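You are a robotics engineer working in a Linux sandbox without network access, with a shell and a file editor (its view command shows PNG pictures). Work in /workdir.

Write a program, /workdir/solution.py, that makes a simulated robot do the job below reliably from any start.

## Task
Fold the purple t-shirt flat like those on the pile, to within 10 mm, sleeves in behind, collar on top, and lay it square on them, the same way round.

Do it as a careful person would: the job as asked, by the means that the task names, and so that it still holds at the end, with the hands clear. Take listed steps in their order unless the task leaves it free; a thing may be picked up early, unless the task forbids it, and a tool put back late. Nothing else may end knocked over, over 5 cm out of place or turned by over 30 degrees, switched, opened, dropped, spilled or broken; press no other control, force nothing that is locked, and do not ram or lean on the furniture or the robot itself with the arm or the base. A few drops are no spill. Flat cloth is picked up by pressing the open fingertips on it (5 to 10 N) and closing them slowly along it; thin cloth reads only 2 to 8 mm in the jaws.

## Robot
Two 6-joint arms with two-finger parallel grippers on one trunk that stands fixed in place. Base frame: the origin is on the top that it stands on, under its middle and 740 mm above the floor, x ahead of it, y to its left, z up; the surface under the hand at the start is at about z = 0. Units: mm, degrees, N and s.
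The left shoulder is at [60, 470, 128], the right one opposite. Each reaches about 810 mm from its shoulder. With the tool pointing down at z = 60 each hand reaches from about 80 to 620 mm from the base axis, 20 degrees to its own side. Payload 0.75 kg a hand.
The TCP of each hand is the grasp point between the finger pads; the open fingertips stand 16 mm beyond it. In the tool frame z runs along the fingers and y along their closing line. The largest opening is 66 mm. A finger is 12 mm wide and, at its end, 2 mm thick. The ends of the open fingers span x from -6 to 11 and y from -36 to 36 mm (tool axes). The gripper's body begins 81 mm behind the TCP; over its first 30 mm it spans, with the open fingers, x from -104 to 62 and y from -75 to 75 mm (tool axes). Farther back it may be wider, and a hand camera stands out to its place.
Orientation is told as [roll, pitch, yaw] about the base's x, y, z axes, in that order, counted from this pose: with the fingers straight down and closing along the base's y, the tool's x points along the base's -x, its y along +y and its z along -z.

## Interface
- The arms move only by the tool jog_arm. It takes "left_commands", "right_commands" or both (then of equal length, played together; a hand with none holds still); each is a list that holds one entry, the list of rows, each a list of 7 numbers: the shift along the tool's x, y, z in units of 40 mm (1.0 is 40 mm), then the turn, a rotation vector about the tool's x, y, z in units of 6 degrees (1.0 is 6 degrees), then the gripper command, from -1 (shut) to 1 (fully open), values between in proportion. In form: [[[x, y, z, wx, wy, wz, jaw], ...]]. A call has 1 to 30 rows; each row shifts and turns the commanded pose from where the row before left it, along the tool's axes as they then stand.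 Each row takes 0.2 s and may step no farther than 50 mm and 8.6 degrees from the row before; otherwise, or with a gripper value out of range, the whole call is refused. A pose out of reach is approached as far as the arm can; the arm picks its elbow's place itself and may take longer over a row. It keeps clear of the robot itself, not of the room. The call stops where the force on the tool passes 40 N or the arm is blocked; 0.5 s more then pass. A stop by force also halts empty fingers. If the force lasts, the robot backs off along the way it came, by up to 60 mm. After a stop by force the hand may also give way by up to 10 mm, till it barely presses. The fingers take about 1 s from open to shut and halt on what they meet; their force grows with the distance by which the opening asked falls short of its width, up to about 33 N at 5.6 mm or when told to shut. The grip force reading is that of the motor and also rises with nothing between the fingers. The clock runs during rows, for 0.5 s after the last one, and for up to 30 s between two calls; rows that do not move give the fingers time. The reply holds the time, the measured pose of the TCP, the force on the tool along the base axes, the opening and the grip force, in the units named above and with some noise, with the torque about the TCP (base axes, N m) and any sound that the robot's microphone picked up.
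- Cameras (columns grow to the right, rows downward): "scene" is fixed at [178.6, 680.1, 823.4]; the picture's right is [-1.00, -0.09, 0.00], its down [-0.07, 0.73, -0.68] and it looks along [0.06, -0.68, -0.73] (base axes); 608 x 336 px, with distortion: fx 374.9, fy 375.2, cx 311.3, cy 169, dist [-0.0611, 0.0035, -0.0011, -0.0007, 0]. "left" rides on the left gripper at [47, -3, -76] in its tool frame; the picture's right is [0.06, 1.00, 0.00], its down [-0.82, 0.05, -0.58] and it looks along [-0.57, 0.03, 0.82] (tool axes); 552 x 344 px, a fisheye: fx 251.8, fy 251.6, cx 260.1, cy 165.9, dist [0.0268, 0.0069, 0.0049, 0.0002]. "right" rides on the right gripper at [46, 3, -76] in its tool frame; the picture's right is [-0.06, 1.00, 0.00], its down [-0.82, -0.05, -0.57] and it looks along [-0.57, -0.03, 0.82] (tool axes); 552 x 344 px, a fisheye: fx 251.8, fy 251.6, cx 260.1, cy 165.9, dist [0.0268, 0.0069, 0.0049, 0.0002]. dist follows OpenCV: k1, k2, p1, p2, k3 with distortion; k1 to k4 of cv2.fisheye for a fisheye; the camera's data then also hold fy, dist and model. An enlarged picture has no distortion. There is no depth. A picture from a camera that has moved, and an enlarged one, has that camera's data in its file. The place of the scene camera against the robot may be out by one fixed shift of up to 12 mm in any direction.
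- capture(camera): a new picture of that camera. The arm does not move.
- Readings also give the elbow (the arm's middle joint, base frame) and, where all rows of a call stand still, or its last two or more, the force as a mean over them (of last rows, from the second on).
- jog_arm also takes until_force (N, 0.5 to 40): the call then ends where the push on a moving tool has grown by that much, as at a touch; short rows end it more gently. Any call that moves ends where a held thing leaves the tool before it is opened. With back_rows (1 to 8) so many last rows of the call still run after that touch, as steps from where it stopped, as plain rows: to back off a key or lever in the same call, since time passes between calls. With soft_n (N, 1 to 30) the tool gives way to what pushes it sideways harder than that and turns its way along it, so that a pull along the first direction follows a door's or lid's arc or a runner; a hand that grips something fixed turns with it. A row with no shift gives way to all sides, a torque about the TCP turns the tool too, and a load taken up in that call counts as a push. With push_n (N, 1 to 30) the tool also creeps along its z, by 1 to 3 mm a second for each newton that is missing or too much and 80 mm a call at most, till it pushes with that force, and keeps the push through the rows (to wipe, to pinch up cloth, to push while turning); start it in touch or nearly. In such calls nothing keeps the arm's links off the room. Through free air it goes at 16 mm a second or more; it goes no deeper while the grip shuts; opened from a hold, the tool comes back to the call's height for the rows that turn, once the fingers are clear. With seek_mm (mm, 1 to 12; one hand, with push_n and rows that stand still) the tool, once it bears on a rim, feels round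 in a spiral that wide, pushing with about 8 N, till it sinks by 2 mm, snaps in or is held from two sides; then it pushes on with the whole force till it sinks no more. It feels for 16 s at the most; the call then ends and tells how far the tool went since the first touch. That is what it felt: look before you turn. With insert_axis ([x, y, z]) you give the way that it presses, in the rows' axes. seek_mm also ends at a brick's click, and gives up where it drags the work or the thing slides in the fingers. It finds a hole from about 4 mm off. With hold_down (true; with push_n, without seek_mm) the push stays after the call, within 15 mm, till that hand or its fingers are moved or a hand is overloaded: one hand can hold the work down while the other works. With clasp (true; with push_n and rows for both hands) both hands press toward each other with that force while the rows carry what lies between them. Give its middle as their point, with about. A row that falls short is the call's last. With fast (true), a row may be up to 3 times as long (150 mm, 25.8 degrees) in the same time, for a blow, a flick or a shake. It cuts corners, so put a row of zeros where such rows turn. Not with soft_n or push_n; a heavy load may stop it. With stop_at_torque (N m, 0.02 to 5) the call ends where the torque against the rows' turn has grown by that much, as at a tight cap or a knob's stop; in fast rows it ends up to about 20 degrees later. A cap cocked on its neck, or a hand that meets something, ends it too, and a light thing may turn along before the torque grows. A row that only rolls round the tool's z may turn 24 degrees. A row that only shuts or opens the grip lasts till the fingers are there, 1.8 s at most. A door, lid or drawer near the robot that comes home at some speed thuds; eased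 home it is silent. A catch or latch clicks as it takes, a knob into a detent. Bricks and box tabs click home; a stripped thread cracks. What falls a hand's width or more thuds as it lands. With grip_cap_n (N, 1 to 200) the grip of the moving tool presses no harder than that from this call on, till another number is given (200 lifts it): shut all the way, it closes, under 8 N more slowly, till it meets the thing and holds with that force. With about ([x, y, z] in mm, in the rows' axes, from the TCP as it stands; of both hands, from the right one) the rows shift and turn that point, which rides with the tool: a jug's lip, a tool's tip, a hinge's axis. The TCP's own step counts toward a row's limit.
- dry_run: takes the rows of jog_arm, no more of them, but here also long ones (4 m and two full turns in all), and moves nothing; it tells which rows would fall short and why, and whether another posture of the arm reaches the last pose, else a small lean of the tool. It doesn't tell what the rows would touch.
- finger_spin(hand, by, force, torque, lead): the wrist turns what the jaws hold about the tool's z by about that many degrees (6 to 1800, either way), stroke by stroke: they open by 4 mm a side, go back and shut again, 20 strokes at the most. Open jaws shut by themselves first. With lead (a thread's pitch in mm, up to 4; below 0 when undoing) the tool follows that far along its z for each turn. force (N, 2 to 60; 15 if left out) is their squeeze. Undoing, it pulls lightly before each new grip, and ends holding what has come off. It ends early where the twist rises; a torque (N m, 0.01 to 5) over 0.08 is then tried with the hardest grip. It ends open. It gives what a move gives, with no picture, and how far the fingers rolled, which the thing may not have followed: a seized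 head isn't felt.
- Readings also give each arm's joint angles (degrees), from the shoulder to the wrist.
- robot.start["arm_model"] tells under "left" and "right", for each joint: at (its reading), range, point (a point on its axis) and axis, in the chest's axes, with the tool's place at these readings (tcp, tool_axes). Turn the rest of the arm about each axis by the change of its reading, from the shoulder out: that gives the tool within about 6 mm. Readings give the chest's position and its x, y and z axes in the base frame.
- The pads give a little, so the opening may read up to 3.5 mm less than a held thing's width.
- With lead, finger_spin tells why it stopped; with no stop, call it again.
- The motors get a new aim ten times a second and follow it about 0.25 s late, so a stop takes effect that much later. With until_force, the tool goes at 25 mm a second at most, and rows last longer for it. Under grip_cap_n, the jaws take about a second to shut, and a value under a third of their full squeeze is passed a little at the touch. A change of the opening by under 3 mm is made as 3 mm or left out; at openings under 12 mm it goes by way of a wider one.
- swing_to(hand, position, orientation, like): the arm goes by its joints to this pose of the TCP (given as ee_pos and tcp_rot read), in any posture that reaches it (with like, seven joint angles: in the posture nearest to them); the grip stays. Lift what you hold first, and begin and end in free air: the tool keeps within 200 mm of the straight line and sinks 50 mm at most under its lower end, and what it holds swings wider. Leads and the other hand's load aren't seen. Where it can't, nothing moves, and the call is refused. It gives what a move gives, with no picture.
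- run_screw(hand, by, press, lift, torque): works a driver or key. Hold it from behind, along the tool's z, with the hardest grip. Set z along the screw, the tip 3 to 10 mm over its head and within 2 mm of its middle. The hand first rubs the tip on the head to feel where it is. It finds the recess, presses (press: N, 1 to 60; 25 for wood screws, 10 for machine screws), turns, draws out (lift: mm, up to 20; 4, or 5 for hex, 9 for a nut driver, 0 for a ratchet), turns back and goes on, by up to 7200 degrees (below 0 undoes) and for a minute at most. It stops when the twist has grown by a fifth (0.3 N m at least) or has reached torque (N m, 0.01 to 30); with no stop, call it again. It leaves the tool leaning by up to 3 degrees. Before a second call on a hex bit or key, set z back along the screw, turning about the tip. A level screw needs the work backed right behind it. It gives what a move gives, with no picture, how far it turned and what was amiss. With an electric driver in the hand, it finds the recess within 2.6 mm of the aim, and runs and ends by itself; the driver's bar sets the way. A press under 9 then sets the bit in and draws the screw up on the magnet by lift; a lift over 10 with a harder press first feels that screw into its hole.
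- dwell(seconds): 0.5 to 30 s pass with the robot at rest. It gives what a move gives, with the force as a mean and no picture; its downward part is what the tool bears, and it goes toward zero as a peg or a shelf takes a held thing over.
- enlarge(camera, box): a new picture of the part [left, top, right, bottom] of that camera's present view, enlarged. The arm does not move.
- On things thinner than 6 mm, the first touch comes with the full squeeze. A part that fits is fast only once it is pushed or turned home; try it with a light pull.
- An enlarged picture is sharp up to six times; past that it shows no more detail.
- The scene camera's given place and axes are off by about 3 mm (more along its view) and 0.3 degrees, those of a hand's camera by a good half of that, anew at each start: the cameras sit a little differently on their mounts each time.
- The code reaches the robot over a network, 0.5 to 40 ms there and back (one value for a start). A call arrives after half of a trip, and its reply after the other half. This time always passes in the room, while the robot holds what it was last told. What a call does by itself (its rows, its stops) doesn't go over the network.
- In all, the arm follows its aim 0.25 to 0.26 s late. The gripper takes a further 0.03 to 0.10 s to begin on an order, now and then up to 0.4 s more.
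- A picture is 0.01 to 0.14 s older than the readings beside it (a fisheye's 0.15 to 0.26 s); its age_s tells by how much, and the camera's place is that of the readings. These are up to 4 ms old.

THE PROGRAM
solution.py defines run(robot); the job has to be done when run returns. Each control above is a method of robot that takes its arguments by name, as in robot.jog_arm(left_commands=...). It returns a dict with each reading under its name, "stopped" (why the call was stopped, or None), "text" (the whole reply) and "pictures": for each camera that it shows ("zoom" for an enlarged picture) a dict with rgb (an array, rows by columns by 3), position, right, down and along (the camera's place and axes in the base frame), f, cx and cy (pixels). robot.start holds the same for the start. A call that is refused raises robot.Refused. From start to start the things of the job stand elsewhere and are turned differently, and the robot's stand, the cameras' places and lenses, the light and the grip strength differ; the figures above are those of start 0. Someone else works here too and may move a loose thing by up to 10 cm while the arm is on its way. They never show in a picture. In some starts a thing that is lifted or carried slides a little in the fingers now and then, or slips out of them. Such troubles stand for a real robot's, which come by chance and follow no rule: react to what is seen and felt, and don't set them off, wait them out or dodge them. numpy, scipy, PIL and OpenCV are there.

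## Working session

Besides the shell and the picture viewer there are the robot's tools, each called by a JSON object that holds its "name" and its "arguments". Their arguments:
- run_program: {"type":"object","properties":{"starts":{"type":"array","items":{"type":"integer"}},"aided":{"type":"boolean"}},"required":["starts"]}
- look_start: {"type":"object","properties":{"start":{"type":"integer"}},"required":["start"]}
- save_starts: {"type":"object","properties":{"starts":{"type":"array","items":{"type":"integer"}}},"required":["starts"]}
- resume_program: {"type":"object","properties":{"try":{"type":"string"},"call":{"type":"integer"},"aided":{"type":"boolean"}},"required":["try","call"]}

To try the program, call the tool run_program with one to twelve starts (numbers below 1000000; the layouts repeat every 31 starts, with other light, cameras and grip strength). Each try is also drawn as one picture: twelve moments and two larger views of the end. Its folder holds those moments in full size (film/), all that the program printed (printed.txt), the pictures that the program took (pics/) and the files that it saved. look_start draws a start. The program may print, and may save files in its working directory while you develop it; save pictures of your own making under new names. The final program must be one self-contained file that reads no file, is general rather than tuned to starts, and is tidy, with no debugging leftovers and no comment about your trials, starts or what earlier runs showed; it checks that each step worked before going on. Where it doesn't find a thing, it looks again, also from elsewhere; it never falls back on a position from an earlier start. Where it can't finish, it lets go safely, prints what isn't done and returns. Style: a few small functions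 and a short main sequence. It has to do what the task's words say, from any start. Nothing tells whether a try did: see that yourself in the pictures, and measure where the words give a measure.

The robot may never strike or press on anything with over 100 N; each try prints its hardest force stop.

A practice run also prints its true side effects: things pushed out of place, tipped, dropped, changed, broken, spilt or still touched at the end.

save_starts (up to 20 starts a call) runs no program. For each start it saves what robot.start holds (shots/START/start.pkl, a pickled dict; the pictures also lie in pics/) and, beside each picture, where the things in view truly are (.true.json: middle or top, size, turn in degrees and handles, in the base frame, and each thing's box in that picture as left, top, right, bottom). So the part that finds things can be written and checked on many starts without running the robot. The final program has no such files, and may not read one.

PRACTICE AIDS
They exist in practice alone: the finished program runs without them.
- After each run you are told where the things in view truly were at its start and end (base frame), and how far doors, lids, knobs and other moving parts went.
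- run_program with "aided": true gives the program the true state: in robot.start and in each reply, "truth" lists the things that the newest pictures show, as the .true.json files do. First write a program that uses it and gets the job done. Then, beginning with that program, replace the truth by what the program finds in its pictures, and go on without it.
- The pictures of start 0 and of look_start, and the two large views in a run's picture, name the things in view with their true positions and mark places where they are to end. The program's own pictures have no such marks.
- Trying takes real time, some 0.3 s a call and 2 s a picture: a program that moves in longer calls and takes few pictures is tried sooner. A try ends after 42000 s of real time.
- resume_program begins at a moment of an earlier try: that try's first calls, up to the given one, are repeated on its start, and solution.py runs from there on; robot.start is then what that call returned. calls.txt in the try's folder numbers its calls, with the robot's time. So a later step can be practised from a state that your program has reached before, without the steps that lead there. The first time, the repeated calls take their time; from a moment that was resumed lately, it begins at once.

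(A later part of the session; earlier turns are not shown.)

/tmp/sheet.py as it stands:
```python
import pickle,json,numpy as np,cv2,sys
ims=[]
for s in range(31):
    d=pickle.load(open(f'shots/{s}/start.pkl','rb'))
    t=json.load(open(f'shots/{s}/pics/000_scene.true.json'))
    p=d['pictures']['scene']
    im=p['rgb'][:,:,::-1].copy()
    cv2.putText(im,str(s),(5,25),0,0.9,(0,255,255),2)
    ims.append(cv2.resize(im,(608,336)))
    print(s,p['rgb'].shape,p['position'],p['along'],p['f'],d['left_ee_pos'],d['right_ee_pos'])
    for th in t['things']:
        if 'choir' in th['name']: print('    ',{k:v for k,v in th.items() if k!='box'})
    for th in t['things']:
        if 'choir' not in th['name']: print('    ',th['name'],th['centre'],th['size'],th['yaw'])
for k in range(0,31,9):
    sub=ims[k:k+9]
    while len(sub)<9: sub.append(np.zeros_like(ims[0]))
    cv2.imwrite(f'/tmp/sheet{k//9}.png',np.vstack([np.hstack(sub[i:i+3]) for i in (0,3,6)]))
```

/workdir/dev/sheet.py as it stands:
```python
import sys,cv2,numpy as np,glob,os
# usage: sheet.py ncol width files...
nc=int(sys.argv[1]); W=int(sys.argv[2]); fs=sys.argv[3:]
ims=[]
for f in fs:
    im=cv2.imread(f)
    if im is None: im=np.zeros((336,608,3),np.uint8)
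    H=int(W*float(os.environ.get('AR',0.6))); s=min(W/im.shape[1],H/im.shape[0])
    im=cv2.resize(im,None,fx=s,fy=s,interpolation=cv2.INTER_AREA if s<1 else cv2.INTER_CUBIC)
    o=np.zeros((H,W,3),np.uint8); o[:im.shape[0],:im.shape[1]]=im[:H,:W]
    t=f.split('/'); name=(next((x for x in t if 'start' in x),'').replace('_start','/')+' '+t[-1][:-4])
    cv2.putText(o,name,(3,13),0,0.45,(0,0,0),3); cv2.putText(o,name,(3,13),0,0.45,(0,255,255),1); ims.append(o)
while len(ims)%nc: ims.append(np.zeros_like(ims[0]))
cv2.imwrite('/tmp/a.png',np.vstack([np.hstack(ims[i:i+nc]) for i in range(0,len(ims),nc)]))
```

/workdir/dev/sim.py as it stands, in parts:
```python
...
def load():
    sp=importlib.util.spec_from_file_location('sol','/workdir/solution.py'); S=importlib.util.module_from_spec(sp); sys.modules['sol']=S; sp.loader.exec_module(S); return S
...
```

```bash
cd /workdir/dev; cat charts.py | head -60; cat hull.py; cat snaps.py; ls ../runs/018_start12 | head -80
```

```text
"""charts.py RUN scale ncol [x0,x1,y0,y1] start:pattern ...  -> /tmp/a.png (x up, y left)"""
import sys,glob,pickle,numpy as np,cv2,os,re
run=sys.argv[1]; sc=float(sys.argv[2]); nc=int(sys.argv[3]); win=sys.argv[4]; ims=[]
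for a in sys.argv[5:]:
    s,pat=(a.split(':')+['*'])[:2]; r=run
    if '/' in s: r,s=s.split('/')
    d=f'/workdir/runs/{r}_start{s}' if r!='m' else f'/tmp/m_start{s}'
    fs=[f for f in sorted(glob.glob(d+'/c[0-9]*.pkl')) if pat=='*' or re.search(pat,os.path.basename(f)[1:-4])]
    if os.environ.get('LAST'): fs=fs[-int(os.environ['LAST']):]
    for f in fs:
        c=pickle.load(open(f,'rb')); H,W=c['seen'].shape; cell=c.get('cell',2.)
        if win=='all': x0,y0=c['corner']; x1,y1=x0+H*cell,y0+W*cell
        elif win[0]=='c':
            R=float(win[1:]); m=np.concatenate([np.reshape(l,(-1,2)) for l in c['lines']]) if c['lines'] else np.array([c['corner']+np.array([H,W])*cell/2]); m=(m.min(0)+m.max(0))/2; x0,x1,y0,y1=m[0]-R,m[0]+R,m[1]-R,m[1]+R
        else: x0,x1,y0,y1=map(float,win.split(','))
        h,w=int((x1-x0)*sc),int((y1-y0)*sc)
        M=np.float32([[-1/sc/cell,0,(y1-c['corner'][1])/cell],[0,-1/sc/cell,(x1-c['corner'][0])/cell]])
        src=c['rgb'][:,:,::-1]
        if sc*cell<0.8: src=cv2.GaussianBlur(src,(0,0),0.35/(sc*cell))
        im=cv2.warpAffine(src,M,(w,h),flags=cv2.WARP_INVERSE_MAP|cv2.INTER_LINEAR)
        g=float(os.environ.get('GAM',0.8)); im=(255*(im/255.)**g).astype(np.uint8)
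        px=lambda p:np.c_[(y1-np.atleast_2d(p)[:,1])*sc,(x1-np.atleast_2d(p)[:,0])*sc].round().astype(np.int32)
        if not os.environ.get('NOL'):
            for l in c['lines']: cv2.polylines(im,[px(l)],True,(0,200,0),1)
        for m in c['marks']: cv2.drawMarker(im,tuple(px(m)[0]),(0,255,255),0,9)
        if not os.environ.get('NOG'):
            log=open(d+'/log.txt').read().split('== chart '+os.path.basename(f)[1:-4])[1].split('== chart')[0]
            for g in re.findall(r"'(left|right)': \(array\(\[\s*(-?\d+)\.,\s*(-?\d+)\.\]\), (-?\d+)",log):
                p=np.array(g[1:3],float); e=np.array([np.cos(np.radians(float(g[3]))),np.sin(np.radians(float(g[3])))])
                col=(0,255,255) if g[0]=='left' else (255,0,255); cv2.line(im,tuple(px(p)[0]),tuple(px(p+35*e)[0]),col,1); cv2.circle(im,tuple(px(p)[0]),3,col,1)
        t=c['truth']
        if t and not os.environ.get('NOT'):
            for k,p in enumerate(t['own_corners']+[t['neck']]): cv2.circle(im,tuple(px(p)[0]),2,[(0,0,255),(0,128,255),(255,255,0),(0,255,0),(255,255,255)][k],-1)
        if c['pile'] and os.environ.get('PILE'):
            p=c['pile']; a=np.radians(p['yaw']); R=np.array([[np.cos(a),np.sin(a)],[-np.sin(a),np.cos(a)]])
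            cv2.polylines(im,[px(np.array([[1,1],[1,-1],[-1,-1],[-1,1]])*[94.5,114.5]@R+p['centre'][:2])],True,(0,0,255),1)
        n=f"{s} {os.path.basename(f)[1:-4]}"+(f" z{t['top_z']:.0f}" if t else '')
        cv2.putText(im,n,(2,11),0,0.4,(0,0,0),3); cv2.putText(im,n,(2,11),0,0.4,(0,255,255),1); ims.append(im)
    if os.environ.get('ROW'):
        while len(ims)%nc: ims.append(np.zeros_like(ims[0]))
h=max(i.shape[0] for i in ims); w=max(i.shape[1] for i in ims)
ims=[np.pad(i,((0,h-i.shape[0]+1),(0,w-i.shape[1]+1),(0,0))) for i in ims]
while len(ims)%nc: ims.append(np.zeros_like(ims[0]))
cv2.imwrite(os.environ.get('OUT','/tmp/a.png'),np.vstack([np.hstack(ims[i:i+nc]) for i in range(0,len(ims),nc)]))
import sys,glob,pickle,numpy as np,cv2,sim,re,os
S=sim.load()
def ends(run,starts):
    for s in starts:
        d=f'/workdir/runs/{run}_start{s}'
        for f in sorted(glob.glob(d+'/c*_end.pkl')):
            c=pickle.load(open(f,'rb')); k=os.path.basename(f)[1:3]
            class R: start=pickle.load(open(f'/workdir/shots/0/start.pkl','rb'))
            R.start=dict(R.start); j=S.Job(R)
            import json
            for h in S.HANDS:
                J=json.load(open(f'{d}/pics/000_{h}.json')) if os.path.exists(f'{d}/pics/000_{h}.json') else json.load(open(sorted(glob.glob(f'{d}/pics/*_{h}.json'))[0]))
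                j.eyes.lens[h]={**J,'f':J.get('f',J.get('fx'))}
            S.restore(j,f"{d}/s{c['call']}.state")
            yield s,k,c,j,[S.Picture(*p) for p in pickle.load(open(f'{d}/p{k}.pkl','rb'))]
if __name__=='__main__':
    ims=[]
    for s,k,c,j,P in ends(sys.argv[1],sys.argv[2:]):
        pile,top=j.arms.pile,j.arms.pile_top; sc=1.3
        px=lambda uv:np.c_[(uv[:,0]+140)*sc,(150-uv[:,1])*sc].round().astype(np.int32)
        row=[]
        for p in P:
            cam=j.eyes.camera(p.hand,p.joints+j.arms.offset[p.hand])[0]; row.append((np.r_[pile.local(cam[:2]),cam[2]]).round().astype(int).tolist())
        print(s,k,'cams',row,'neck',pile.local(np.array(c['truth']['neck'][:2])).round(),c['truth']['neck'][2]-62)
        uu,vv=np.meshgrid(np.arange(280*sc)/sc-140,150-np.arange(300*sc)/sc); W=pile.world(np.stack([uu,vv],-1))
        # stitched by nearest camera
        best=np.full(uu.shape,1e9); im=np.zeros((*uu.shape,3),np.uint8)
        for p in P:
            q=p.joints+j.arms.offset[p.hand]; pix,qu=j.eyes.project(p.hand,q,S.at_height(W.reshape(-1,2),top+12)); cam=j.eyes.camera(p.hand,q)[0]
            dist=np.where(qu>0,S.norm(W.reshape(-1,2)-cam[:2]),1e9).reshape(uu.shape); m=dist<best
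            im[m]=cv2.remap(p.rgb,pix.reshape(*uu.shape,2).astype(np.float32),None,cv2.INTER_LINEAR)[m][:,::-1]; best[m]=dist[m]
        for dz,col in ((-30,(255,255,255)),(0,(0,0,255)),(7,(0,255,255)),(13,(0,255,0)),(22,(255,200,0)),(32,(255,0,255))):
            pts=j.eyes.section(P,pile.origin,top+dz)
            if len(pts)<10: continue
            L=pile.local(pts); print('   dz',dz,'u',np.round([L[:,0].min(),L[:,0].max()]),'v',np.round([L[:,1].min(),L[:,1].max()]),'size',np.round(np.ptp(L,axis=0)+1),'fill %.2f'%(len(L)*4/np.prod(np.ptp(L,axis=0)+1)))
            m=np.zeros(uu.shape,np.uint8); 
            for x in px(L): cv2.circle(m,tuple(x),2,1,-1)
            if dz in (0,13,32): cv2.polylines(im,cv2.findContours(cv2.erode(m,None),cv2.RETR_EXTERNAL,cv2.CHAIN_APPROX_NONE)[0],True,col,1)
        cv2.circle(im,tuple(px(pile.local(np.array([c['truth']['neck'][:2]])))[0]),3,(255,255,255),-1)
        cv2.polylines(im,[px(np.array([[1,1],[1,-1],[-1,-1],[-1,1]])*[94.5,114.5])],True,(0,0,0),1)
        cv2.putText(im,f'{s} {k} z{c["truth"]["top_z"]:.0f}',(2,12),0,0.5,(0,255,255),1); ims.append(im)
    nc=5
    while len(ims)%nc: ims.append(np.zeros_like(ims[0]))
    cv2.imwrite('/tmp/a.png',np.vstack([np.hstack(ims[i:i+nc]) for i in range(0,len(ims),nc)]))
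"""snaps.py RUN ncol W start:chartregex[:cam[:tag]] ... : snaps taken after that chart"""
import sys,re,glob,os
run,nc,W=sys.argv[1:4]; out=[]
for a in sys.argv[4:]:
    s,pat,cam,tag=(a.split(':')+['.','.'])[:4]; r=run
    if '/' in s: r,s=s.split('/')
    d=f'/workdir/runs/{r}_start{s}'; files=sorted(f for f in glob.glob(d+'/pics/*.png') if '000_' not in f)
    log=open(d+'/log.txt').read(); jogs={int(x) for x in re.findall(r'^#(\d+) ',log,re.M)}
    caps=[n for n in range(1,2000) if n not in jogs]
    for part in log.split('== chart ')[1:]:
        if re.search(pat,part.split()[0]):
            out+=[files[caps.index(int(n))] for t,c,n in re.findall(r'snap (\w+) (\w+) (\d+)',part) if re.search(cam,c) and re.search(tag,t)]
os.system(f'python /workdir/dev/sheet.py {nc} {W} '+' '.join(out))
c01_pile.pkl
c02_heap.pkl
c03_loosen.pkl
c04_rope.pkl
c05_corners.pkl
c06_shoulders.pkl
c07_smooth.pkl
c08_shoulders.pkl
c09_smooth.pkl
c10_sleeve.pkl
c11_corner.pkl
c12_sleeve.pkl
c13_corner.pkl
c14_half.pkl
c15_pile.pkl
c16_end.pkl
c17_heap.pkl
c18_loosen.pkl
c19_rope.pkl
c20_corners.pkl
c21_rope.pkl
c22_corners.pkl
c23_rope.pkl
c24_corners.pkl
c25_rope.pkl
c26_heap.pkl
c27_loosen.pkl
c28_rope.pkl
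c29_corners.pkl
calls.txt
film
film.png
log.txt
p01.pkl
p15.pkl
p16.pkl
pics
printed.txt
s111.state
s128.state
s141.state
s158.state
s171.state
s182.state
s193.state
s207.state
s219.state
s231.state
s266.state
s282.state
s294.state
s327.state
s356.state
s388.state
s414.state
s427.state
s457.state
s65.state
s81.state
solution.py
```

```bash
cd /workdir/dev; python hull.py 018 0 1 3 12 20 11 24 26 2 21 | grep -E "dz (0|13) |neck" | sed -e 's/cams.*neck/neck/' | cut -c1-120; cp /tmp/a.png /tmp/b.png; NOL=1 NOT=1 python charts.py 018 0.9 6 c170 0:half 1:half 3:half 12:half 20:half 27:half 11:half 24:half 26:half 2:half 21:half
```

```text
0 27 neck [-46. 115.] 10.0
   dz 0 u [-114.  113.] v [-113.  131.] size [228. 245.] fill 0.61
   dz 13 u [-108.  106.] v [-112.  123.] size [215. 237.] fill 0.62
1 38 neck [  3. 110.] 2.0
   dz 0 u [-90. 111.] v [-109.  115.] size [202. 225.] fill 0.64
   dz 13 u [-87. 101.] v [-108.  108.] size [189. 216.] fill 0.69
3 17 neck [23. 68.] 2.0
   dz 0 u [-119.  109.] v [-118.  113.] size [229. 233.] fill 0.67
   dz 13 u [-107.  107.] v [-107.  106.] size [215. 214.] fill 0.69
3 32 neck [  8. 114.] -10.0
   dz 0 u [-132.  103.] v [-125.  104.] size [236. 230.] fill 0.66
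   dz 13 u [-122.   98.] v [-112.   96.] size [221. 209.] fill 0.71
12 16 neck [ 33. 111.] 2.0
   dz 0 u [-114.  103.] v [-116.  115.] size [217. 233.] fill 0.60
   dz 13 u [-101.  102.] v [-114.  107.] size [205. 222.] fill 0.65
20 21 neck [ 71. 110.] -30.0
   dz 0 u [-106.  123.] v [-105.  134.] size [229. 241.] fill 0.66
   dz 13 u [-95. 116.] v [-103.  119.] size [212. 223.] fill 0.65
20 40 neck [ 31. 114.] -19.0
   dz 0 u [-104.  110.] v [-107.  121.] size [215. 229.] fill 0.67
   dz 13 u [-104.  105.] v [-100.  114.] size [209. 215.] fill 0.66
11 20 neck [-20. 101.] 2.0
   dz 0 u [-110.  124.] v [-124.  116.] size [235. 241.] fill 0.66
   dz 13 u [-100.  114.] v [-122.  104.] size [215. 227.] fill 0.68
24 21 neck [ 18. 118.] -11.0
   dz 0 u [-115.  108.] v [-107.  129.] size [224. 236.] fill 0.71
   dz 13 u [-109.  107.] v [-102.  119.] size [217. 223.] fill 0.71
26 26 neck [ -2. 123.] -1.0
   dz 0 u [-114.  120.] v [-107.  119.] size [235. 227.] fill 0.71
   dz 13 u [-103.  114.] v [-103.  110.] size [218. 214.] fill 0.75
2 23 neck [ 15. 111.] 2.0
   dz 0 u [-103.   93.] v [-115.  116.] size [197. 232.] fill 0.67
   dz 13 u [-101.   89.] v [-111.  105.] size [191. 217.] fill 0.71
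21 17 neck [  5. 130.] -6.0
   dz 0 u [-118.  110.] v [-108.  122.] size [229. 232.] fill 0.68
   dz 13 u [-116.  105.] v [-104.  120.] size [222. 224.] fill 0.66
```

View /tmp/b.png

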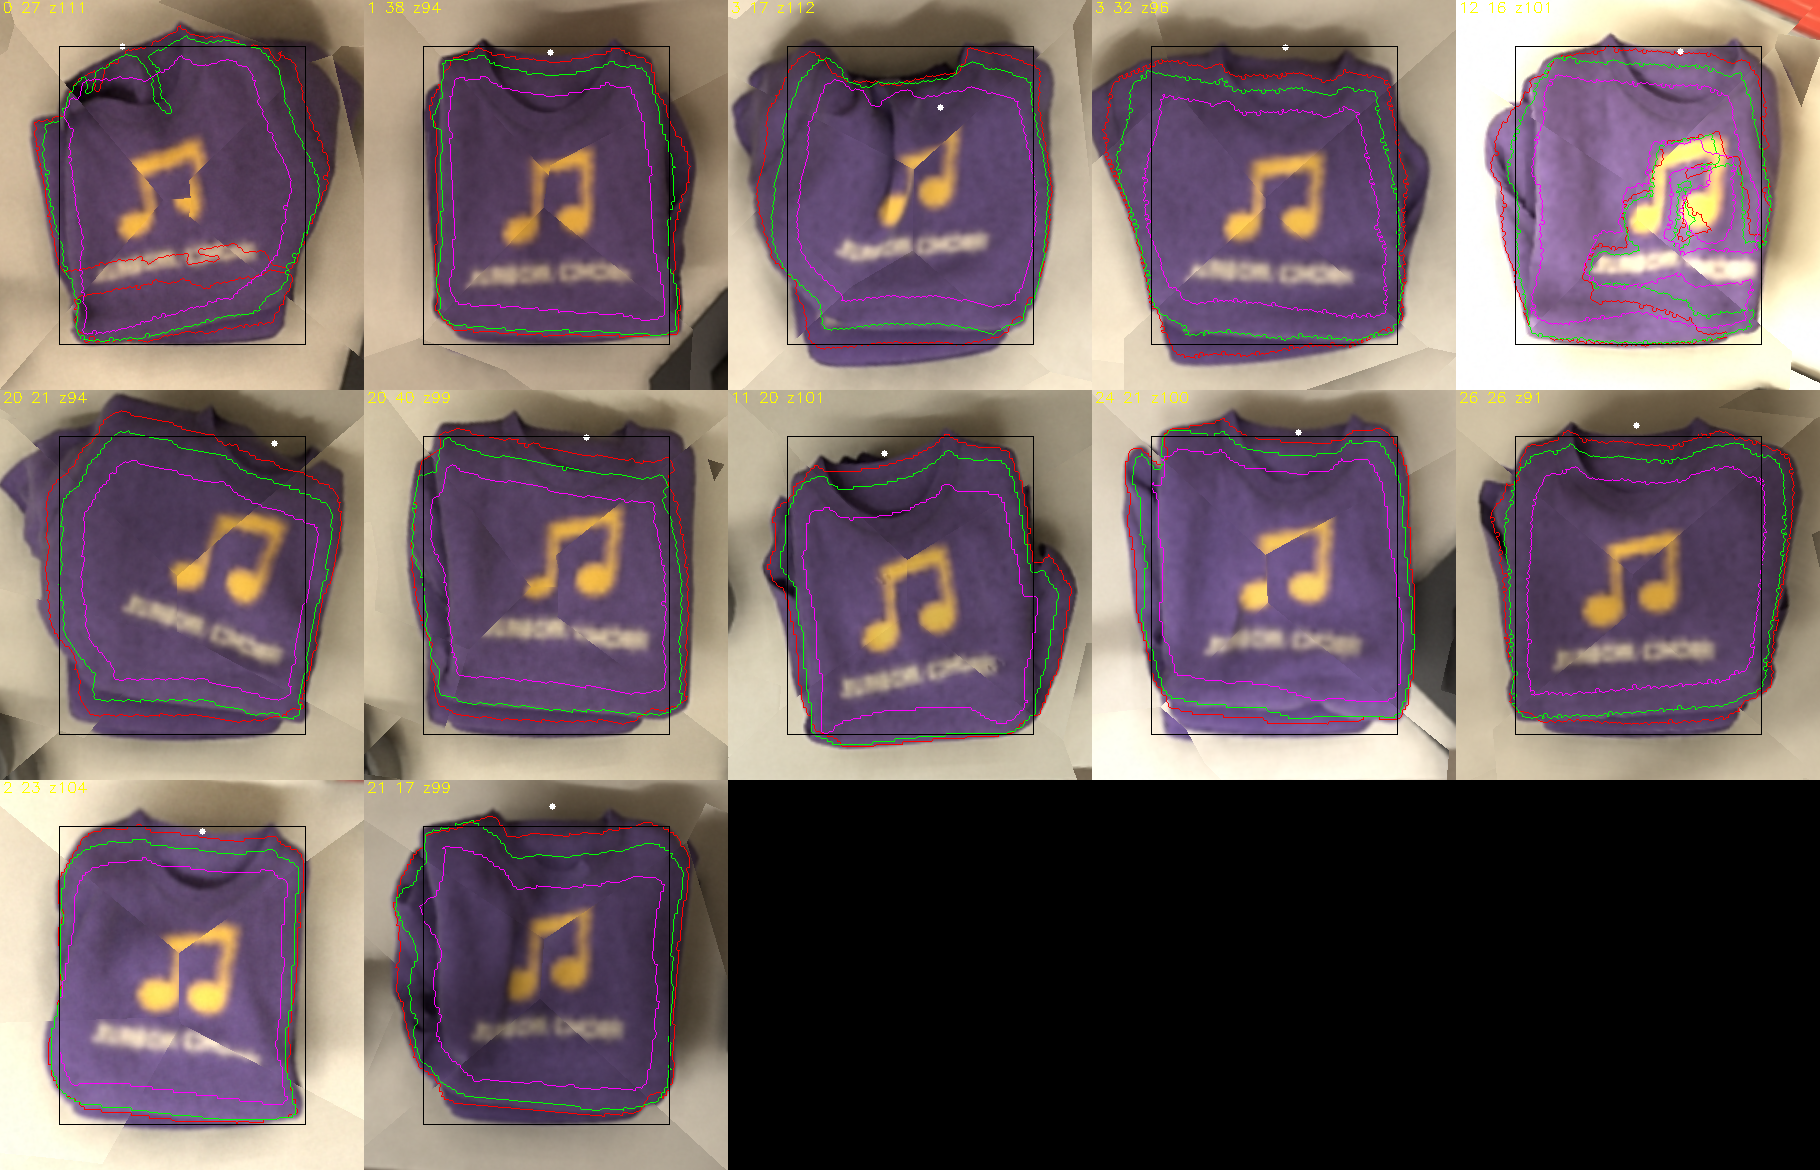

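View /tmp/a.png

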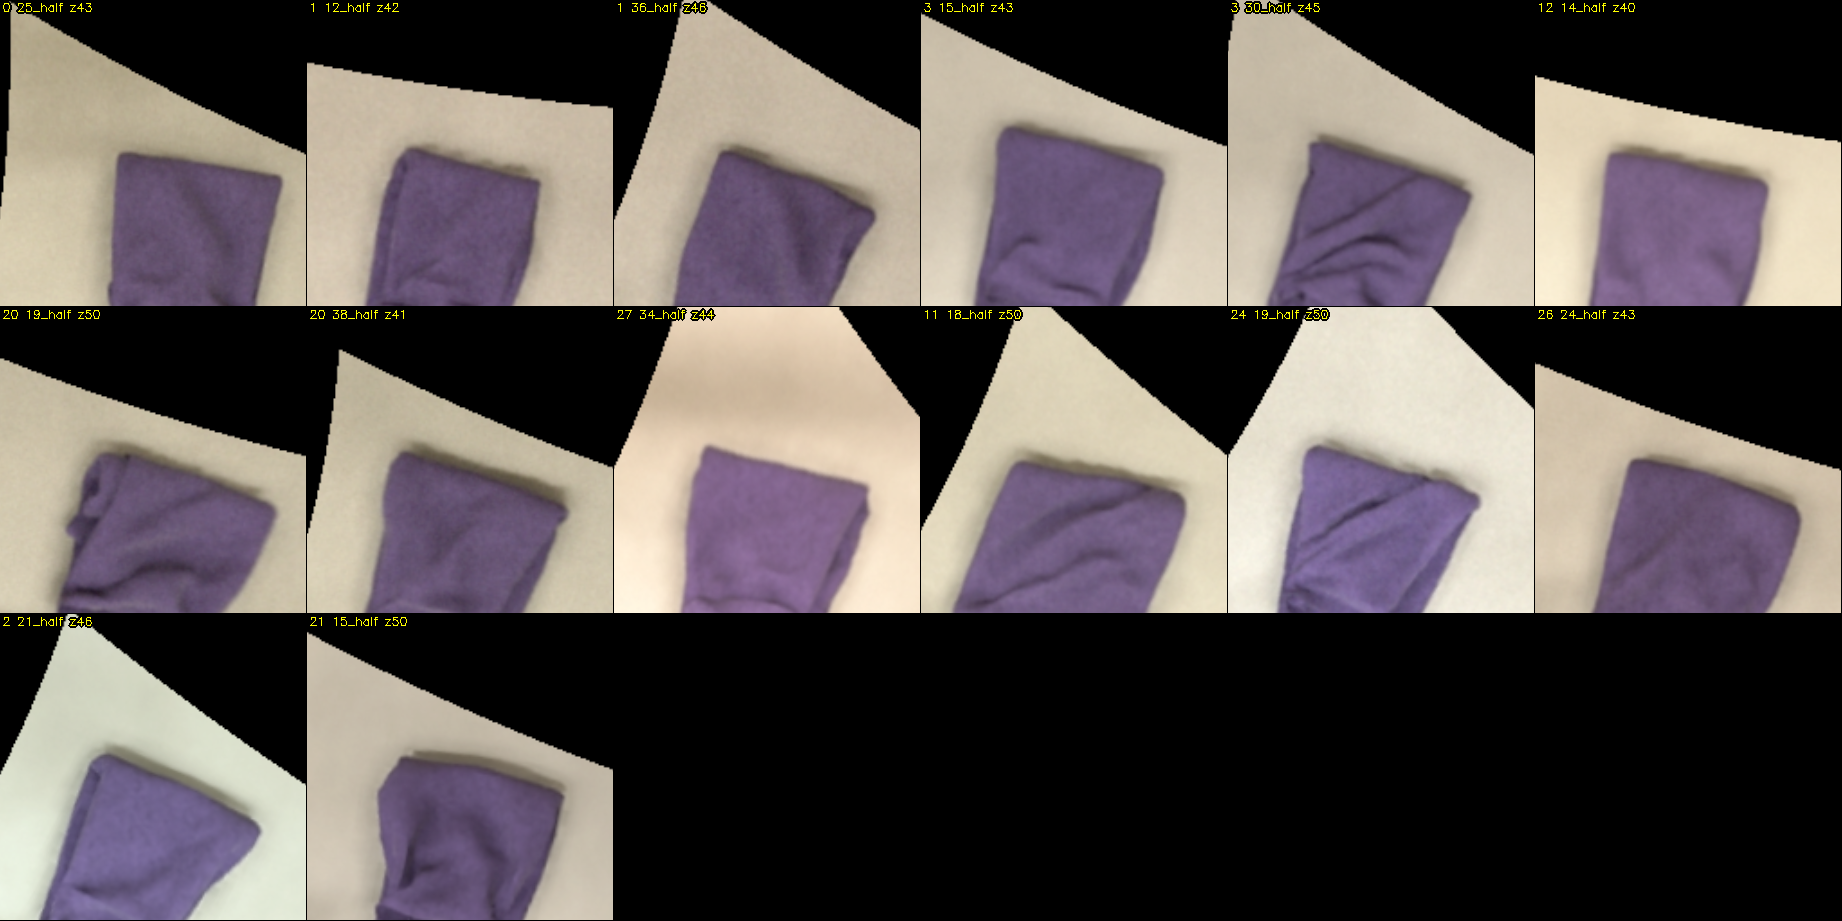

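```bash
cd /workdir/src; grep -n "def transfer" -A48 job6.py | cut -c1-200; grep -n "^def job" -A25 job6.py; grep -n "^def job" -A25 job7.py; cd ../runs; for r in 011 016 017; do for d in ${r}_start*; do echo "$d: $(grep -E '^\{' $d/log.txt | tr -d " '" | tr '\n' ' ') $(ls $d | grep -c _end)"; done; done
```

```text
371:    def transfer(self, shirt):
372-        frame, size = rectangle(shirt.points, shirt.course([0, 215], [0, 425]))
373-        print("package", frame, size)  # DBG
374-        self.measure_pile(np.append(self.arms.pile.origin, self.arms.pile_top - 3))
375-        self.put_on_pile(frame, size, 3, True)
376-        self.show_end("end")
377-
378-    def relay(self, shirt):
379-        self.put_on_pile(self.arms.pile, np.array([189, 226]), self.arms.pile_top + 3, False)
380-        self.show_end("end")
381-
382-    def show_end(self, name):
383-        pile, top = self.arms.pile, self.arms.pile_top
384-        show(self.pile_chart(pile, top)(top + 14), name, lines=[pile.world(self.arms.pile_size / 2 * [[1, 1], [1, -1], [-1, -1], [-1, 1]])])  # DBG
385-        save(self)  # DBG
386-        side_views(self, pile.origin, top + 10, "side")  # DBG
387-
388-
389-def shear(shirt):
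390-    return wrap(shirt.course([0, 0], [0, 425]) - shirt.course([-100, 220], [100, 220]) - 90)
391-
392-
393-V = {}
394-STARTS = [0, 1, 9, 12, 20, 27, 6, 14, 24, 26, 3, 21]
395-
396-
397-def job(robot):
398-    k = STARTS.index(start_no()) if start_no() in STARTS else 0
399-    V.update(steps=6, rinset=[22, 14][(k // 2) % 2], su=[(140, 170), (165, 135)][k % 2], spread=[("slide", "pull"), ("sweep", "slide"), ("pull", "sweep")][k % 3],
400-             sleeve=91, corner=[72, 78][(k // 3) % 2], cv=[24, 14][k // 6], half=[HANDS, ("left",)][(k // 2) % 2], hem=[405, 418][k % 2],
401-             inset=[54, 48][k % 2], width=[104, 120][(k // 4) % 2], tlean=[30, 50][(k // 3) % 2], tstroke=[15, 28][k // 6])
402-    print(V)
403-    j = Job(robot)
404-    j.find_pile()
405-    j.choose_bench()
406-    shirt = j.unfold()
407-    for step, *what in ((j.fold_sleeve, -1), (j.fold_corner, -1), (j.fold_sleeve, 1), (j.fold_corner, 1), (j.fold_half, V["half"]), (j.transfer,), (j.relay,)):
408-        for attempt in range(2):
409-            try:
410-                shirt = step(shirt, *what)
411-                break
412-            except (Trouble, robot.Refused) as trouble:
413-                print("TROUBLE", trouble)
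414-                j.recover()
415-                if step == j.relay:
416-                    return
417-                shirt = j.look_bench("failed", shirt)
418-                what = [("left",)] if step == j.fold_half else what
419-        else:
397:def job(robot):
398-    k = STARTS.index(start_no()) if start_no() in STARTS else 0
399-    V.update(steps=6, rinset=[22, 14][(k // 2) % 2], su=[(140, 170), (165, 135)][k % 2], spread=[("slide", "pull"), ("sweep", "slide"), ("pull", "sweep")][k % 3],
400-             sleeve=91, corner=[72, 78][(k // 3) % 2], cv=[24, 14][k // 6], half=[HANDS, ("left",)][(k // 2) % 2], hem=[405, 418][k % 2],
401-             inset=[54, 48][k % 2], width=[104, 120][(k // 4) % 2], tlean=[30, 50][(k // 3) % 2], tstroke=[15, 28][k // 6])
402-    print(V)
403-    j = Job(robot)
404-    j.find_pile()
405-    j.choose_bench()
406-    shirt = j.unfold()
407-    for step, *what in ((j.fold_sleeve, -1), (j.fold_corner, -1), (j.fold_sleeve, 1), (j.fold_corner, 1), (j.fold_half, V["half"]), (j.transfer,), (j.relay,)):
408-        for attempt in range(2):
409-            try:
410-                shirt = step(shirt, *what)
411-                break
412-            except (Trouble, robot.Refused) as trouble:
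413-                print("TROUBLE", trouble)
414-                j.recover()
415-                if step == j.relay:
416-                    return
417-                shirt = j.look_bench("failed", shirt)
418-                what = [("left",)] if step == j.fold_half else what
419-        else:
420-            return
421-    j.arms.plan(j.arms.others_away({}))
422-    j.arms.play()
417:def job(robot):
418-    k = STARTS.index(start_no()) if start_no() in STARTS else 0
419-    j = Job(robot)
420-    j.find_pile()
421-    j.choose_bench()
422-    for attempt in range(5):
423-        n = k + 5 * attempt
424-        V.update(su=[(140, 170), (165, 135)][n % 2], sleeve=86, sv=[295, 275][(n // 2) % 2], corner=[54, 64][n % 2], hem=412,
425-                 ctop=[1, 0.75][(n // 4) % 2], clean=[28, 45][(n // 4) % 2], margin=[34, 50][(n // 3) % 2], peek=n % 3 == 0)
426-        print(V)
427-        clock(45)
428-        try:
429-            j.fold(j.unfold(j.look_round("heap")))
430-            j.judge()
431-            clock(45)
432-            j.take_back()
433-        except (Trouble, robot.Refused) as trouble:
434-            print("TROUBLE 3", trouble)
435-            j.recover()
011_start0: {steps:5,su:150,slean:0,lean:28,slant:(32,0),cuff:26,along:-5,corner:((64,0),(64,0)),hem:424,top:0.8,transfer:two,inset:30,tlean:30}  1
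011_start1: {steps:5,su:170,slean:0,lean:28,slant:(32,0),cuff:26,along:-5,corner:((64,0),(64,0)),hem:424,top:0.8,transfer:one,inset:30,tlean:30}  0
011_start12: {steps:5,su:170,slean:0,lean:45,slant:(0,32),cuff:26,along:-5,corner:((86,75),(86,75)),hem:424,top:0.8,transfer:two,inset:30,tlean:30}  0
011_start14: {steps:5,su:170,slean:20,lean:45,slant:(32,0),cuff:26,along:-5,corner:((64,0),(64,0)),hem:424,top:0.95,transfer:one,inset:30,tlean:0}  0
011_start20: {steps:5,su:150,slean:0,lean:28,slant:(0,32),cuff:26,along:-5,corner:((74,0),(74,0)),hem:424,top:0.8,transfer:two,inset:30,tlean:0}  1
011_start24: {steps:5,su:150,slean:20,lean:28,slant:(32,0),cuff:26,along:-5,corner:((86,75),(86,75)),hem:424,top:0.95,transfer:loop,inset:36,tlean:30}  0
011_start26: {steps:5,su:170,slean:20,lean:28,slant:(0,32),cuff:26,along:-5,corner:((86,75),(86,75)),hem:424,top:0.95,transfer:two,inset:30,tlean:30}  1
011_start27: {steps:5,su:170,slean:0,lean:28,slant:(0,32),cuff:26,along:-5,corner:((86,75),(86,75)),hem:424,top:0.8,transfer:one,inset:30,tlean:0}  1
011_start28: {steps:5,su:150,slean:20,lean:45,slant:(0,32),cuff:26,along:-5,corner:((74,0),(74,0)),hem:424,top:0.95,transfer:two,inset:30,tlean:30}  1
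011_start30: {steps:5,su:170,slean:20,lean:45,slant:(0,32),cuff:26,along:-5,corner:((86,75),(86,75)),hem:424,top:0.95,transfer:one,inset:30,tlean:30}  1
011_start6: {steps:5,su:150,slean:20,lean:45,slant:(32,0),cuff:26,along:-5,corner:((64,0),(64,0)),hem:424,top:0.95,transfer:two,inset:30,tlean:0}  0
011_start9: {steps:5,su:150,slean:0,lean:45,slant:(32,0),cuff:26,along:-5,corner:((86,75),(86,75)),hem:424,top:0.8,transfer:loop,inset:36,tlean:30}  0
016_start0: {steps:6,rinset:22,su:(140,170),spread:(slide,pull),sleeve:91,corner:72,cv:24,half:(left,right),hem:405,inset:54,width:104,tlean:30,tstroke:15}  2
016_start1: {steps:6,rinset:22,su:(165,135),spread:(sweep,slide),sleeve:91,corner:72,cv:24,half:(left,right),hem:418,inset:48,width:104,tlean:30,tstroke:15}  1
016_start12: {steps:6,rinset:14,su:(165,135),spread:(slide,pull),sleeve:91,corner:78,cv:24,half:(left,),hem:418,inset:48,width:104,tlean:50,tstroke:15}  2
016_start14: {steps:6,rinset:14,su:(165,135),spread:(sweep,slide),sleeve:91,corner:72,cv:14,half:(left,),hem:418,inset:48,width:120,tlean:30,tstroke:28}  2
016_start20: {steps:6,rinset:22,su:(140,170),spread:(sweep,slide),sleeve:91,corner:78,cv:24,half:(left,right),hem:405,inset:54,width:120,tlean:50,tstroke:15}  1
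016_start21: {steps:6,rinset:14,su:(165,135),spread:(pull,sweep),sleeve:91,corner:78,cv:14,half:(left,),hem:418,inset:48,width:104,tlean:50,tstroke:28}  0
016_start24: {steps:6,rinset:22,su:(140,170),spread:(pull,sweep),sleeve:91,corner:72,cv:14,half:(left,right),hem:405,inset:54,width:104,tlean:30,tstroke:28}  0
016_start26: {steps:6,rinset:22,su:(165,135),spread:(slide,pull),sleeve:91,corner:78,cv:14,half:(left,right),hem:418,inset:48,width:104,tlean:50,tstroke:28}  0
016_start27: {steps:6,rinset:22,su:(165,135),spread:(pull,sweep),sleeve:91,corner:78,cv:24,half:(left,right),hem:418,inset:48,width:120,tlean:50,tstroke:15}  0
016_start3: {steps:6,rinset:14,su:(140,170),spread:(sweep,slide),sleeve:91,corner:78,cv:14,half:(left,),hem:405,inset:54,width:104,tlean:50,tstroke:28}  1
016_start6: {steps:6,rinset:14,su:(140,170),spread:(slide,pull),sleeve:91,corner:72,cv:14,half:(left,),hem:405,inset:54,width:120,tlean:30,tstroke:28}  0
016_start9: {steps:6,rinset:14,su:(140,170),spread:(pull,sweep),sleeve:91,corner:72,cv:24,half:(left,),hem:405,inset:54,width:104,tlean:30,tstroke:15}  0
017_start0: {su:(140,170),sleeve:86,sv:295,corner:54,hem:412,ctop:1,clean:28,margin:34,peek:True} {su:(165,135),sleeve:86,sv:295,corner:64,hem:412,ctop:0.75,clean:45,margin:50,peek:False}  1
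017_start1: {su:(165,135),sleeve:86,sv:295,corner:64,hem:412,ctop:1,clean:28,margin:34,peek:False} {su:(140,170),sleeve:86,sv:275,corner:54,hem:412,ctop:0.75,clean:45,margin:34,peek:True} {su:(165,135),sleeve:86,sv:275,corner:64,hem:412,ctop:1,clean:28,margin:50,peek:False} {su:(140,170),sleeve:86,sv:295,corner:54,hem:412,ctop:1,clean:28,margin:50,peek:False} {su:(165,135),sleeve:86,sv:295,corner:64,hem:412,ctop:0.75,clean:45,margin:50,peek:True}  1
017_start12: {su:(165,135),sleeve:86,sv:275,corner:64,hem:412,ctop:1,clean:28,margin:50,peek:True} {su:(140,170),sleeve:86,sv:295,corner:54,hem:412,ctop:1,clean:28,margin:34,peek:False}  1
017_start14: {su:(165,135),sleeve:86,sv:275,corner:64,hem:412,ctop:0.75,clean:45,margin:34,peek:False}  0
017_start20: {su:(140,170),sleeve:86,sv:295,corner:54,hem:412,ctop:0.75,clean:45,margin:50,peek:False}  0
017_start21: {su:(165,135),sleeve:86,sv:275,corner:64,hem:412,ctop:1,clean:28,margin:50,peek:False} {su:(140,170),sleeve:86,sv:295,corner:54,hem:412,ctop:1,clean:28,margin:50,peek:False}  0
017_start24: {su:(140,170),sleeve:86,sv:295,corner:54,hem:412,ctop:1,clean:28,margin:34,peek:False}  0
017_start26: {su:(165,135),sleeve:86,sv:295,corner:64,hem:412,ctop:1,clean:28,margin:50,peek:True}  0
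017_start27: {su:(165,135),sleeve:86,sv:295,corner:64,hem:412,ctop:0.75,clean:45,margin:50,peek:False}  0
017_start3: {su:(140,170),sleeve:86,sv:275,corner:54,hem:412,ctop:1,clean:28,margin:50,peek:False} {su:(165,135),sleeve:86,sv:275,corner:64,hem:412,ctop:0.75,clean:45,margin:50,peek:True}  0
017_start6: {su:(140,170),sleeve:86,sv:275,corner:54,hem:412,ctop:0.75,clean:45,margin:34,peek:True} {su:(165,135),sleeve:86,sv:275,corner:64,hem:412,ctop:1,clean:28,margin:50,peek:False}  1
017_start9: {su:(140,170),sleeve:86,sv:275,corner:54,hem:412,ctop:1,clean:28,margin:34,peek:False} {su:(165,135),sleeve:86,sv:275,corner:64,hem:412,ctop:0.75,clean:45,margin:34,peek:False}  1
```

```bash
cd /workdir/src; grep -n "def put_on_pile" -A26 job6.py | cut -c1-220; grep -n "def fold_half" -A22 job6.py | cut -c1-220; cd ../dev; ROW= NOT=1 NOL=1 python charts.py 016 0.9 6 c170 "0:half|end" "1:half|end" "12:half|end" "14:half|end" "20:half|end" "3:half|end"
```

```text
359:    def put_on_pile(self, frame, size, level, turn_over):
360-        """Both hands take the folded shirt that lies in `frame` by its collar end and lay it on the pile."""
361-        pile, top, inset, width = self.arms.pile, self.arms.pile_top, V["inset"], V["width"]
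362-        grip, length = size[1] / 2 - inset, 226 - inset
363-        way = [(-25, length + 35), (-18, length + 8), (30, length - 22), (95, length - 68), (length - 45, 72), (length - 15, 36), (length, 18)]
364-        paths = abreast([waypoint(frame, grip, level, width), waypoint(frame, 35, level + length - 45, width), waypoint(frame, 0, length + top + 50, width)]
365-                        + [waypoint(pile, along - 113, top + z, width) for along, z in way])
366-        self.hands.carry({h: Move(waypoint(frame, grip, 0, 0)[:2] + SIDE[h] * width / 2 * toward(waypoint(frame, 0, 0, 0)[3]), frame.angle, paths[h],
367-                                  opening=inset + 10, slack=0.5, level=level, lean=-V["tlean"] * turn_over * toward(pile.angle)) for h in HANDS})
368-        snap("laid", "scene")  # DBG
369-        self.hands.release(pile.angle, V["tstroke"], exact=True)
370-
371-    def transfer(self, shirt):
372-        frame, size = rectangle(shirt.points, shirt.course([0, 215], [0, 425]))
373-        print("package", frame, size)  # DBG
374-        self.measure_pile(np.append(self.arms.pile.origin, self.arms.pile_top - 3))
375-        self.put_on_pile(frame, size, 3, True)
376-        self.show_end("end")
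377-
378-    def relay(self, shirt):
379-        self.put_on_pile(self.arms.pile, np.array([189, 226]), self.arms.pile_top + 3, False)
380-        self.show_end("end")
381-
382-    def show_end(self, name):
383-        pile, top = self.arms.pile, self.arms.pile_top
384-        show(self.pile_chart(pile, top)(top + 14), name, lines=[pile.world(self.arms.pile_size / 2 * [[1, 1], [1, -1], [-1, -1], [-1, 1]])])  # DBG
385-        save(self)  # DBG
348:    def fold_half(self, shirt, hands):
349-        left, right = shirt.covered(np.arange(-130, 131), [35])[[-1, 0], 0]
350-        half, moves = max(45, (left - right) / 2 - 18) * (len(hands) - 1), {}
351-        for hand in hands:
352-            u = (left + right) / 2 + SIDE[hand] * half
353-            end = shirt.covered([u], np.arange(-30, 100))[0, 1]
354-            moves[hand] = self.arc(shirt.place([u, end + 30]), shirt.place([SIDE[hand] * 1.12 * half, V["hem"] - end - 30]), shirt.course([0, 100], [0, 0]),
355-                                   0.85, 22, 28, opening=44, slack=0.5, level=2)
356-        self.flip(moves, 8)
357-        return self.look(shirt.place(grid([-130, 0, 130], [170, 320, 470])), "half", 12, shirt)
358-
359-    def put_on_pile(self, frame, size, level, turn_over):
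360-        """Both hands take the folded shirt that lies in `frame` by its collar end and lay it on the pile."""
361-        pile, top, inset, width = self.arms.pile, self.arms.pile_top, V["inset"], V["width"]
362-        grip, length = size[1] / 2 - inset, 226 - inset
363-        way = [(-25, length + 35), (-18, length + 8), (30, length - 22), (95, length - 68), (length - 45, 72), (length - 15, 36), (length, 18)]
364-        paths = abreast([waypoint(frame, grip, level, width), waypoint(frame, 35, level + length - 45, width), waypoint(frame, 0, length + top + 50, width)]
365-                        + [waypoint(pile, along - 113, top + z, width) for along, z in way])
366-        self.hands.carry({h: Move(waypoint(frame, grip, 0, 0)[:2] + SIDE[h] * width / 2 * toward(waypoint(frame, 0, 0, 0)[3]), frame.angle, paths[h],
367-                                  opening=inset + 10, slack=0.5, level=level, lean=-V["tlean"] * turn_over * toward(pile.angle)) for h in HANDS})
368-        snap("laid", "scene")  # DBG
369-        self.hands.release(pile.angle, V["tstroke"], exact=True)
370-
```

View /tmp/a.png

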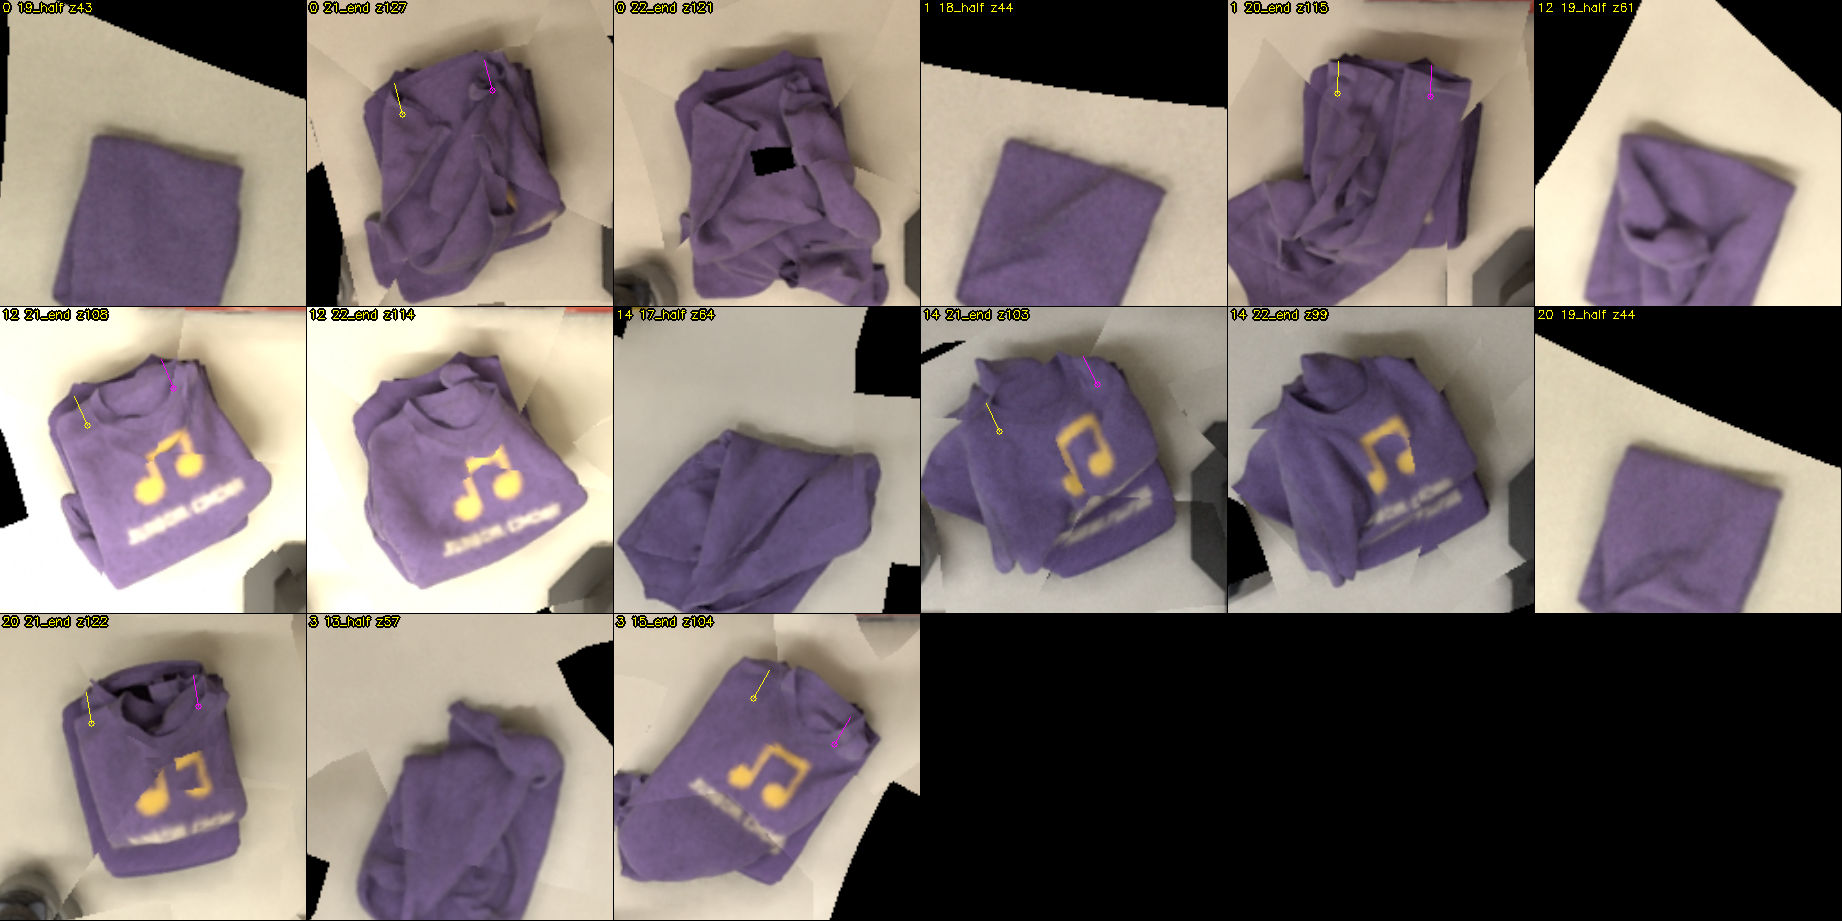

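```bash
cd /workdir/dev; cat > tri.py <<'EOF'
"""tri.py run/start ... : for each end chart: strip, package (both collar up, mirrored as seen) and end, in garment frames"""
import sys,glob,pickle,numpy as np,cv2,os,re
sc=float(os.environ.get('SC',0.8)); ims=[]
def cut(c,o,ang,u,v,name,box=None):
    uu,vv=np.meshgrid(np.arange(int(2*u*sc))/sc-u,v[1]-np.arange(int((v[1]-v[0])*sc))/sc); a=np.radians(ang)
    W=o+uu[...,None]*[np.sin(a),-np.cos(a)]+vv[...,None]*[np.cos(a),np.sin(a)]
    m=((W-c['corner'])/2)[...,::-1].astype(np.float32)
    im=cv2.remap(c['rgb'][:,:,::-1].copy(),m,None,cv2.INTER_LINEAR).astype(float)
    g=im[...,1]; ref=np.median(g[abs(uu)<50]); im=np.clip(im*(85/ref),0,255).astype(np.uint8)
    for x in (-94.5,0,94.5):
        for y in range(0,im.shape[0],8): im[y,int((x+u)*sc)]=(0,255,0)
    cv2.putText(im,name,(2,11),0,0.4,(0,0,0),3); cv2.putText(im,name,(2,11),0,0.4,(0,255,255),1); return im
def pat(c):
    L=np.array(c['lines'][0]); import sim; S=sim.load() if not hasattr(pat,'S') else pat.S; pat.S=S
    A=np.c_[np.ones(len(L)),S.OUTLINE]; k=np.linalg.lstsq(A,L,rcond=None)[0]; return k[0],np.degrees(np.arctan2(k[2,1],k[2,0]))
for a in sys.argv[1:]:
    r,s=a.split('/'); fs=sorted(glob.glob(f'/workdir/runs/{r}_start{s}/c[0-9]*.pkl'))
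    for i,f in enumerate(fs):
        if not f.endswith('_end.pkl'): continue
        ih=max(k for k in range(i) if 'half' in fs[k]); C=[pickle.load(open(fs[k],'rb')) for k in (ih-1,ih,i)]
        o,ang=pat(C[0]); p=C[2]['pile']
        ims.append(np.vstack([cut(C[0],o,ang,130,(-20,450),f'{a} {os.path.basename(f)[1:3]}'),cut(C[1],o,ang,130,(190,460),''),cut(C[2],np.array(p['centre'][:2]),p['yaw']+90,130,(-135,140),'')]))
nc=int(os.environ.get('NC',9))
while len(ims)%nc: ims.append(np.zeros_like(ims[0]))
cv2.imwrite('/tmp/a.png',np.vstack([np.hstack(ims[i:i+nc]) for i in range(0,len(ims),nc)]))
EOF
python tri.py 017/0 017/1 017/12 017/6 017/9 018/1 018/2 018/26 018/24 018/3 018/12 018/20 018/11 018/21 018/0
```

```text
(no output)
```

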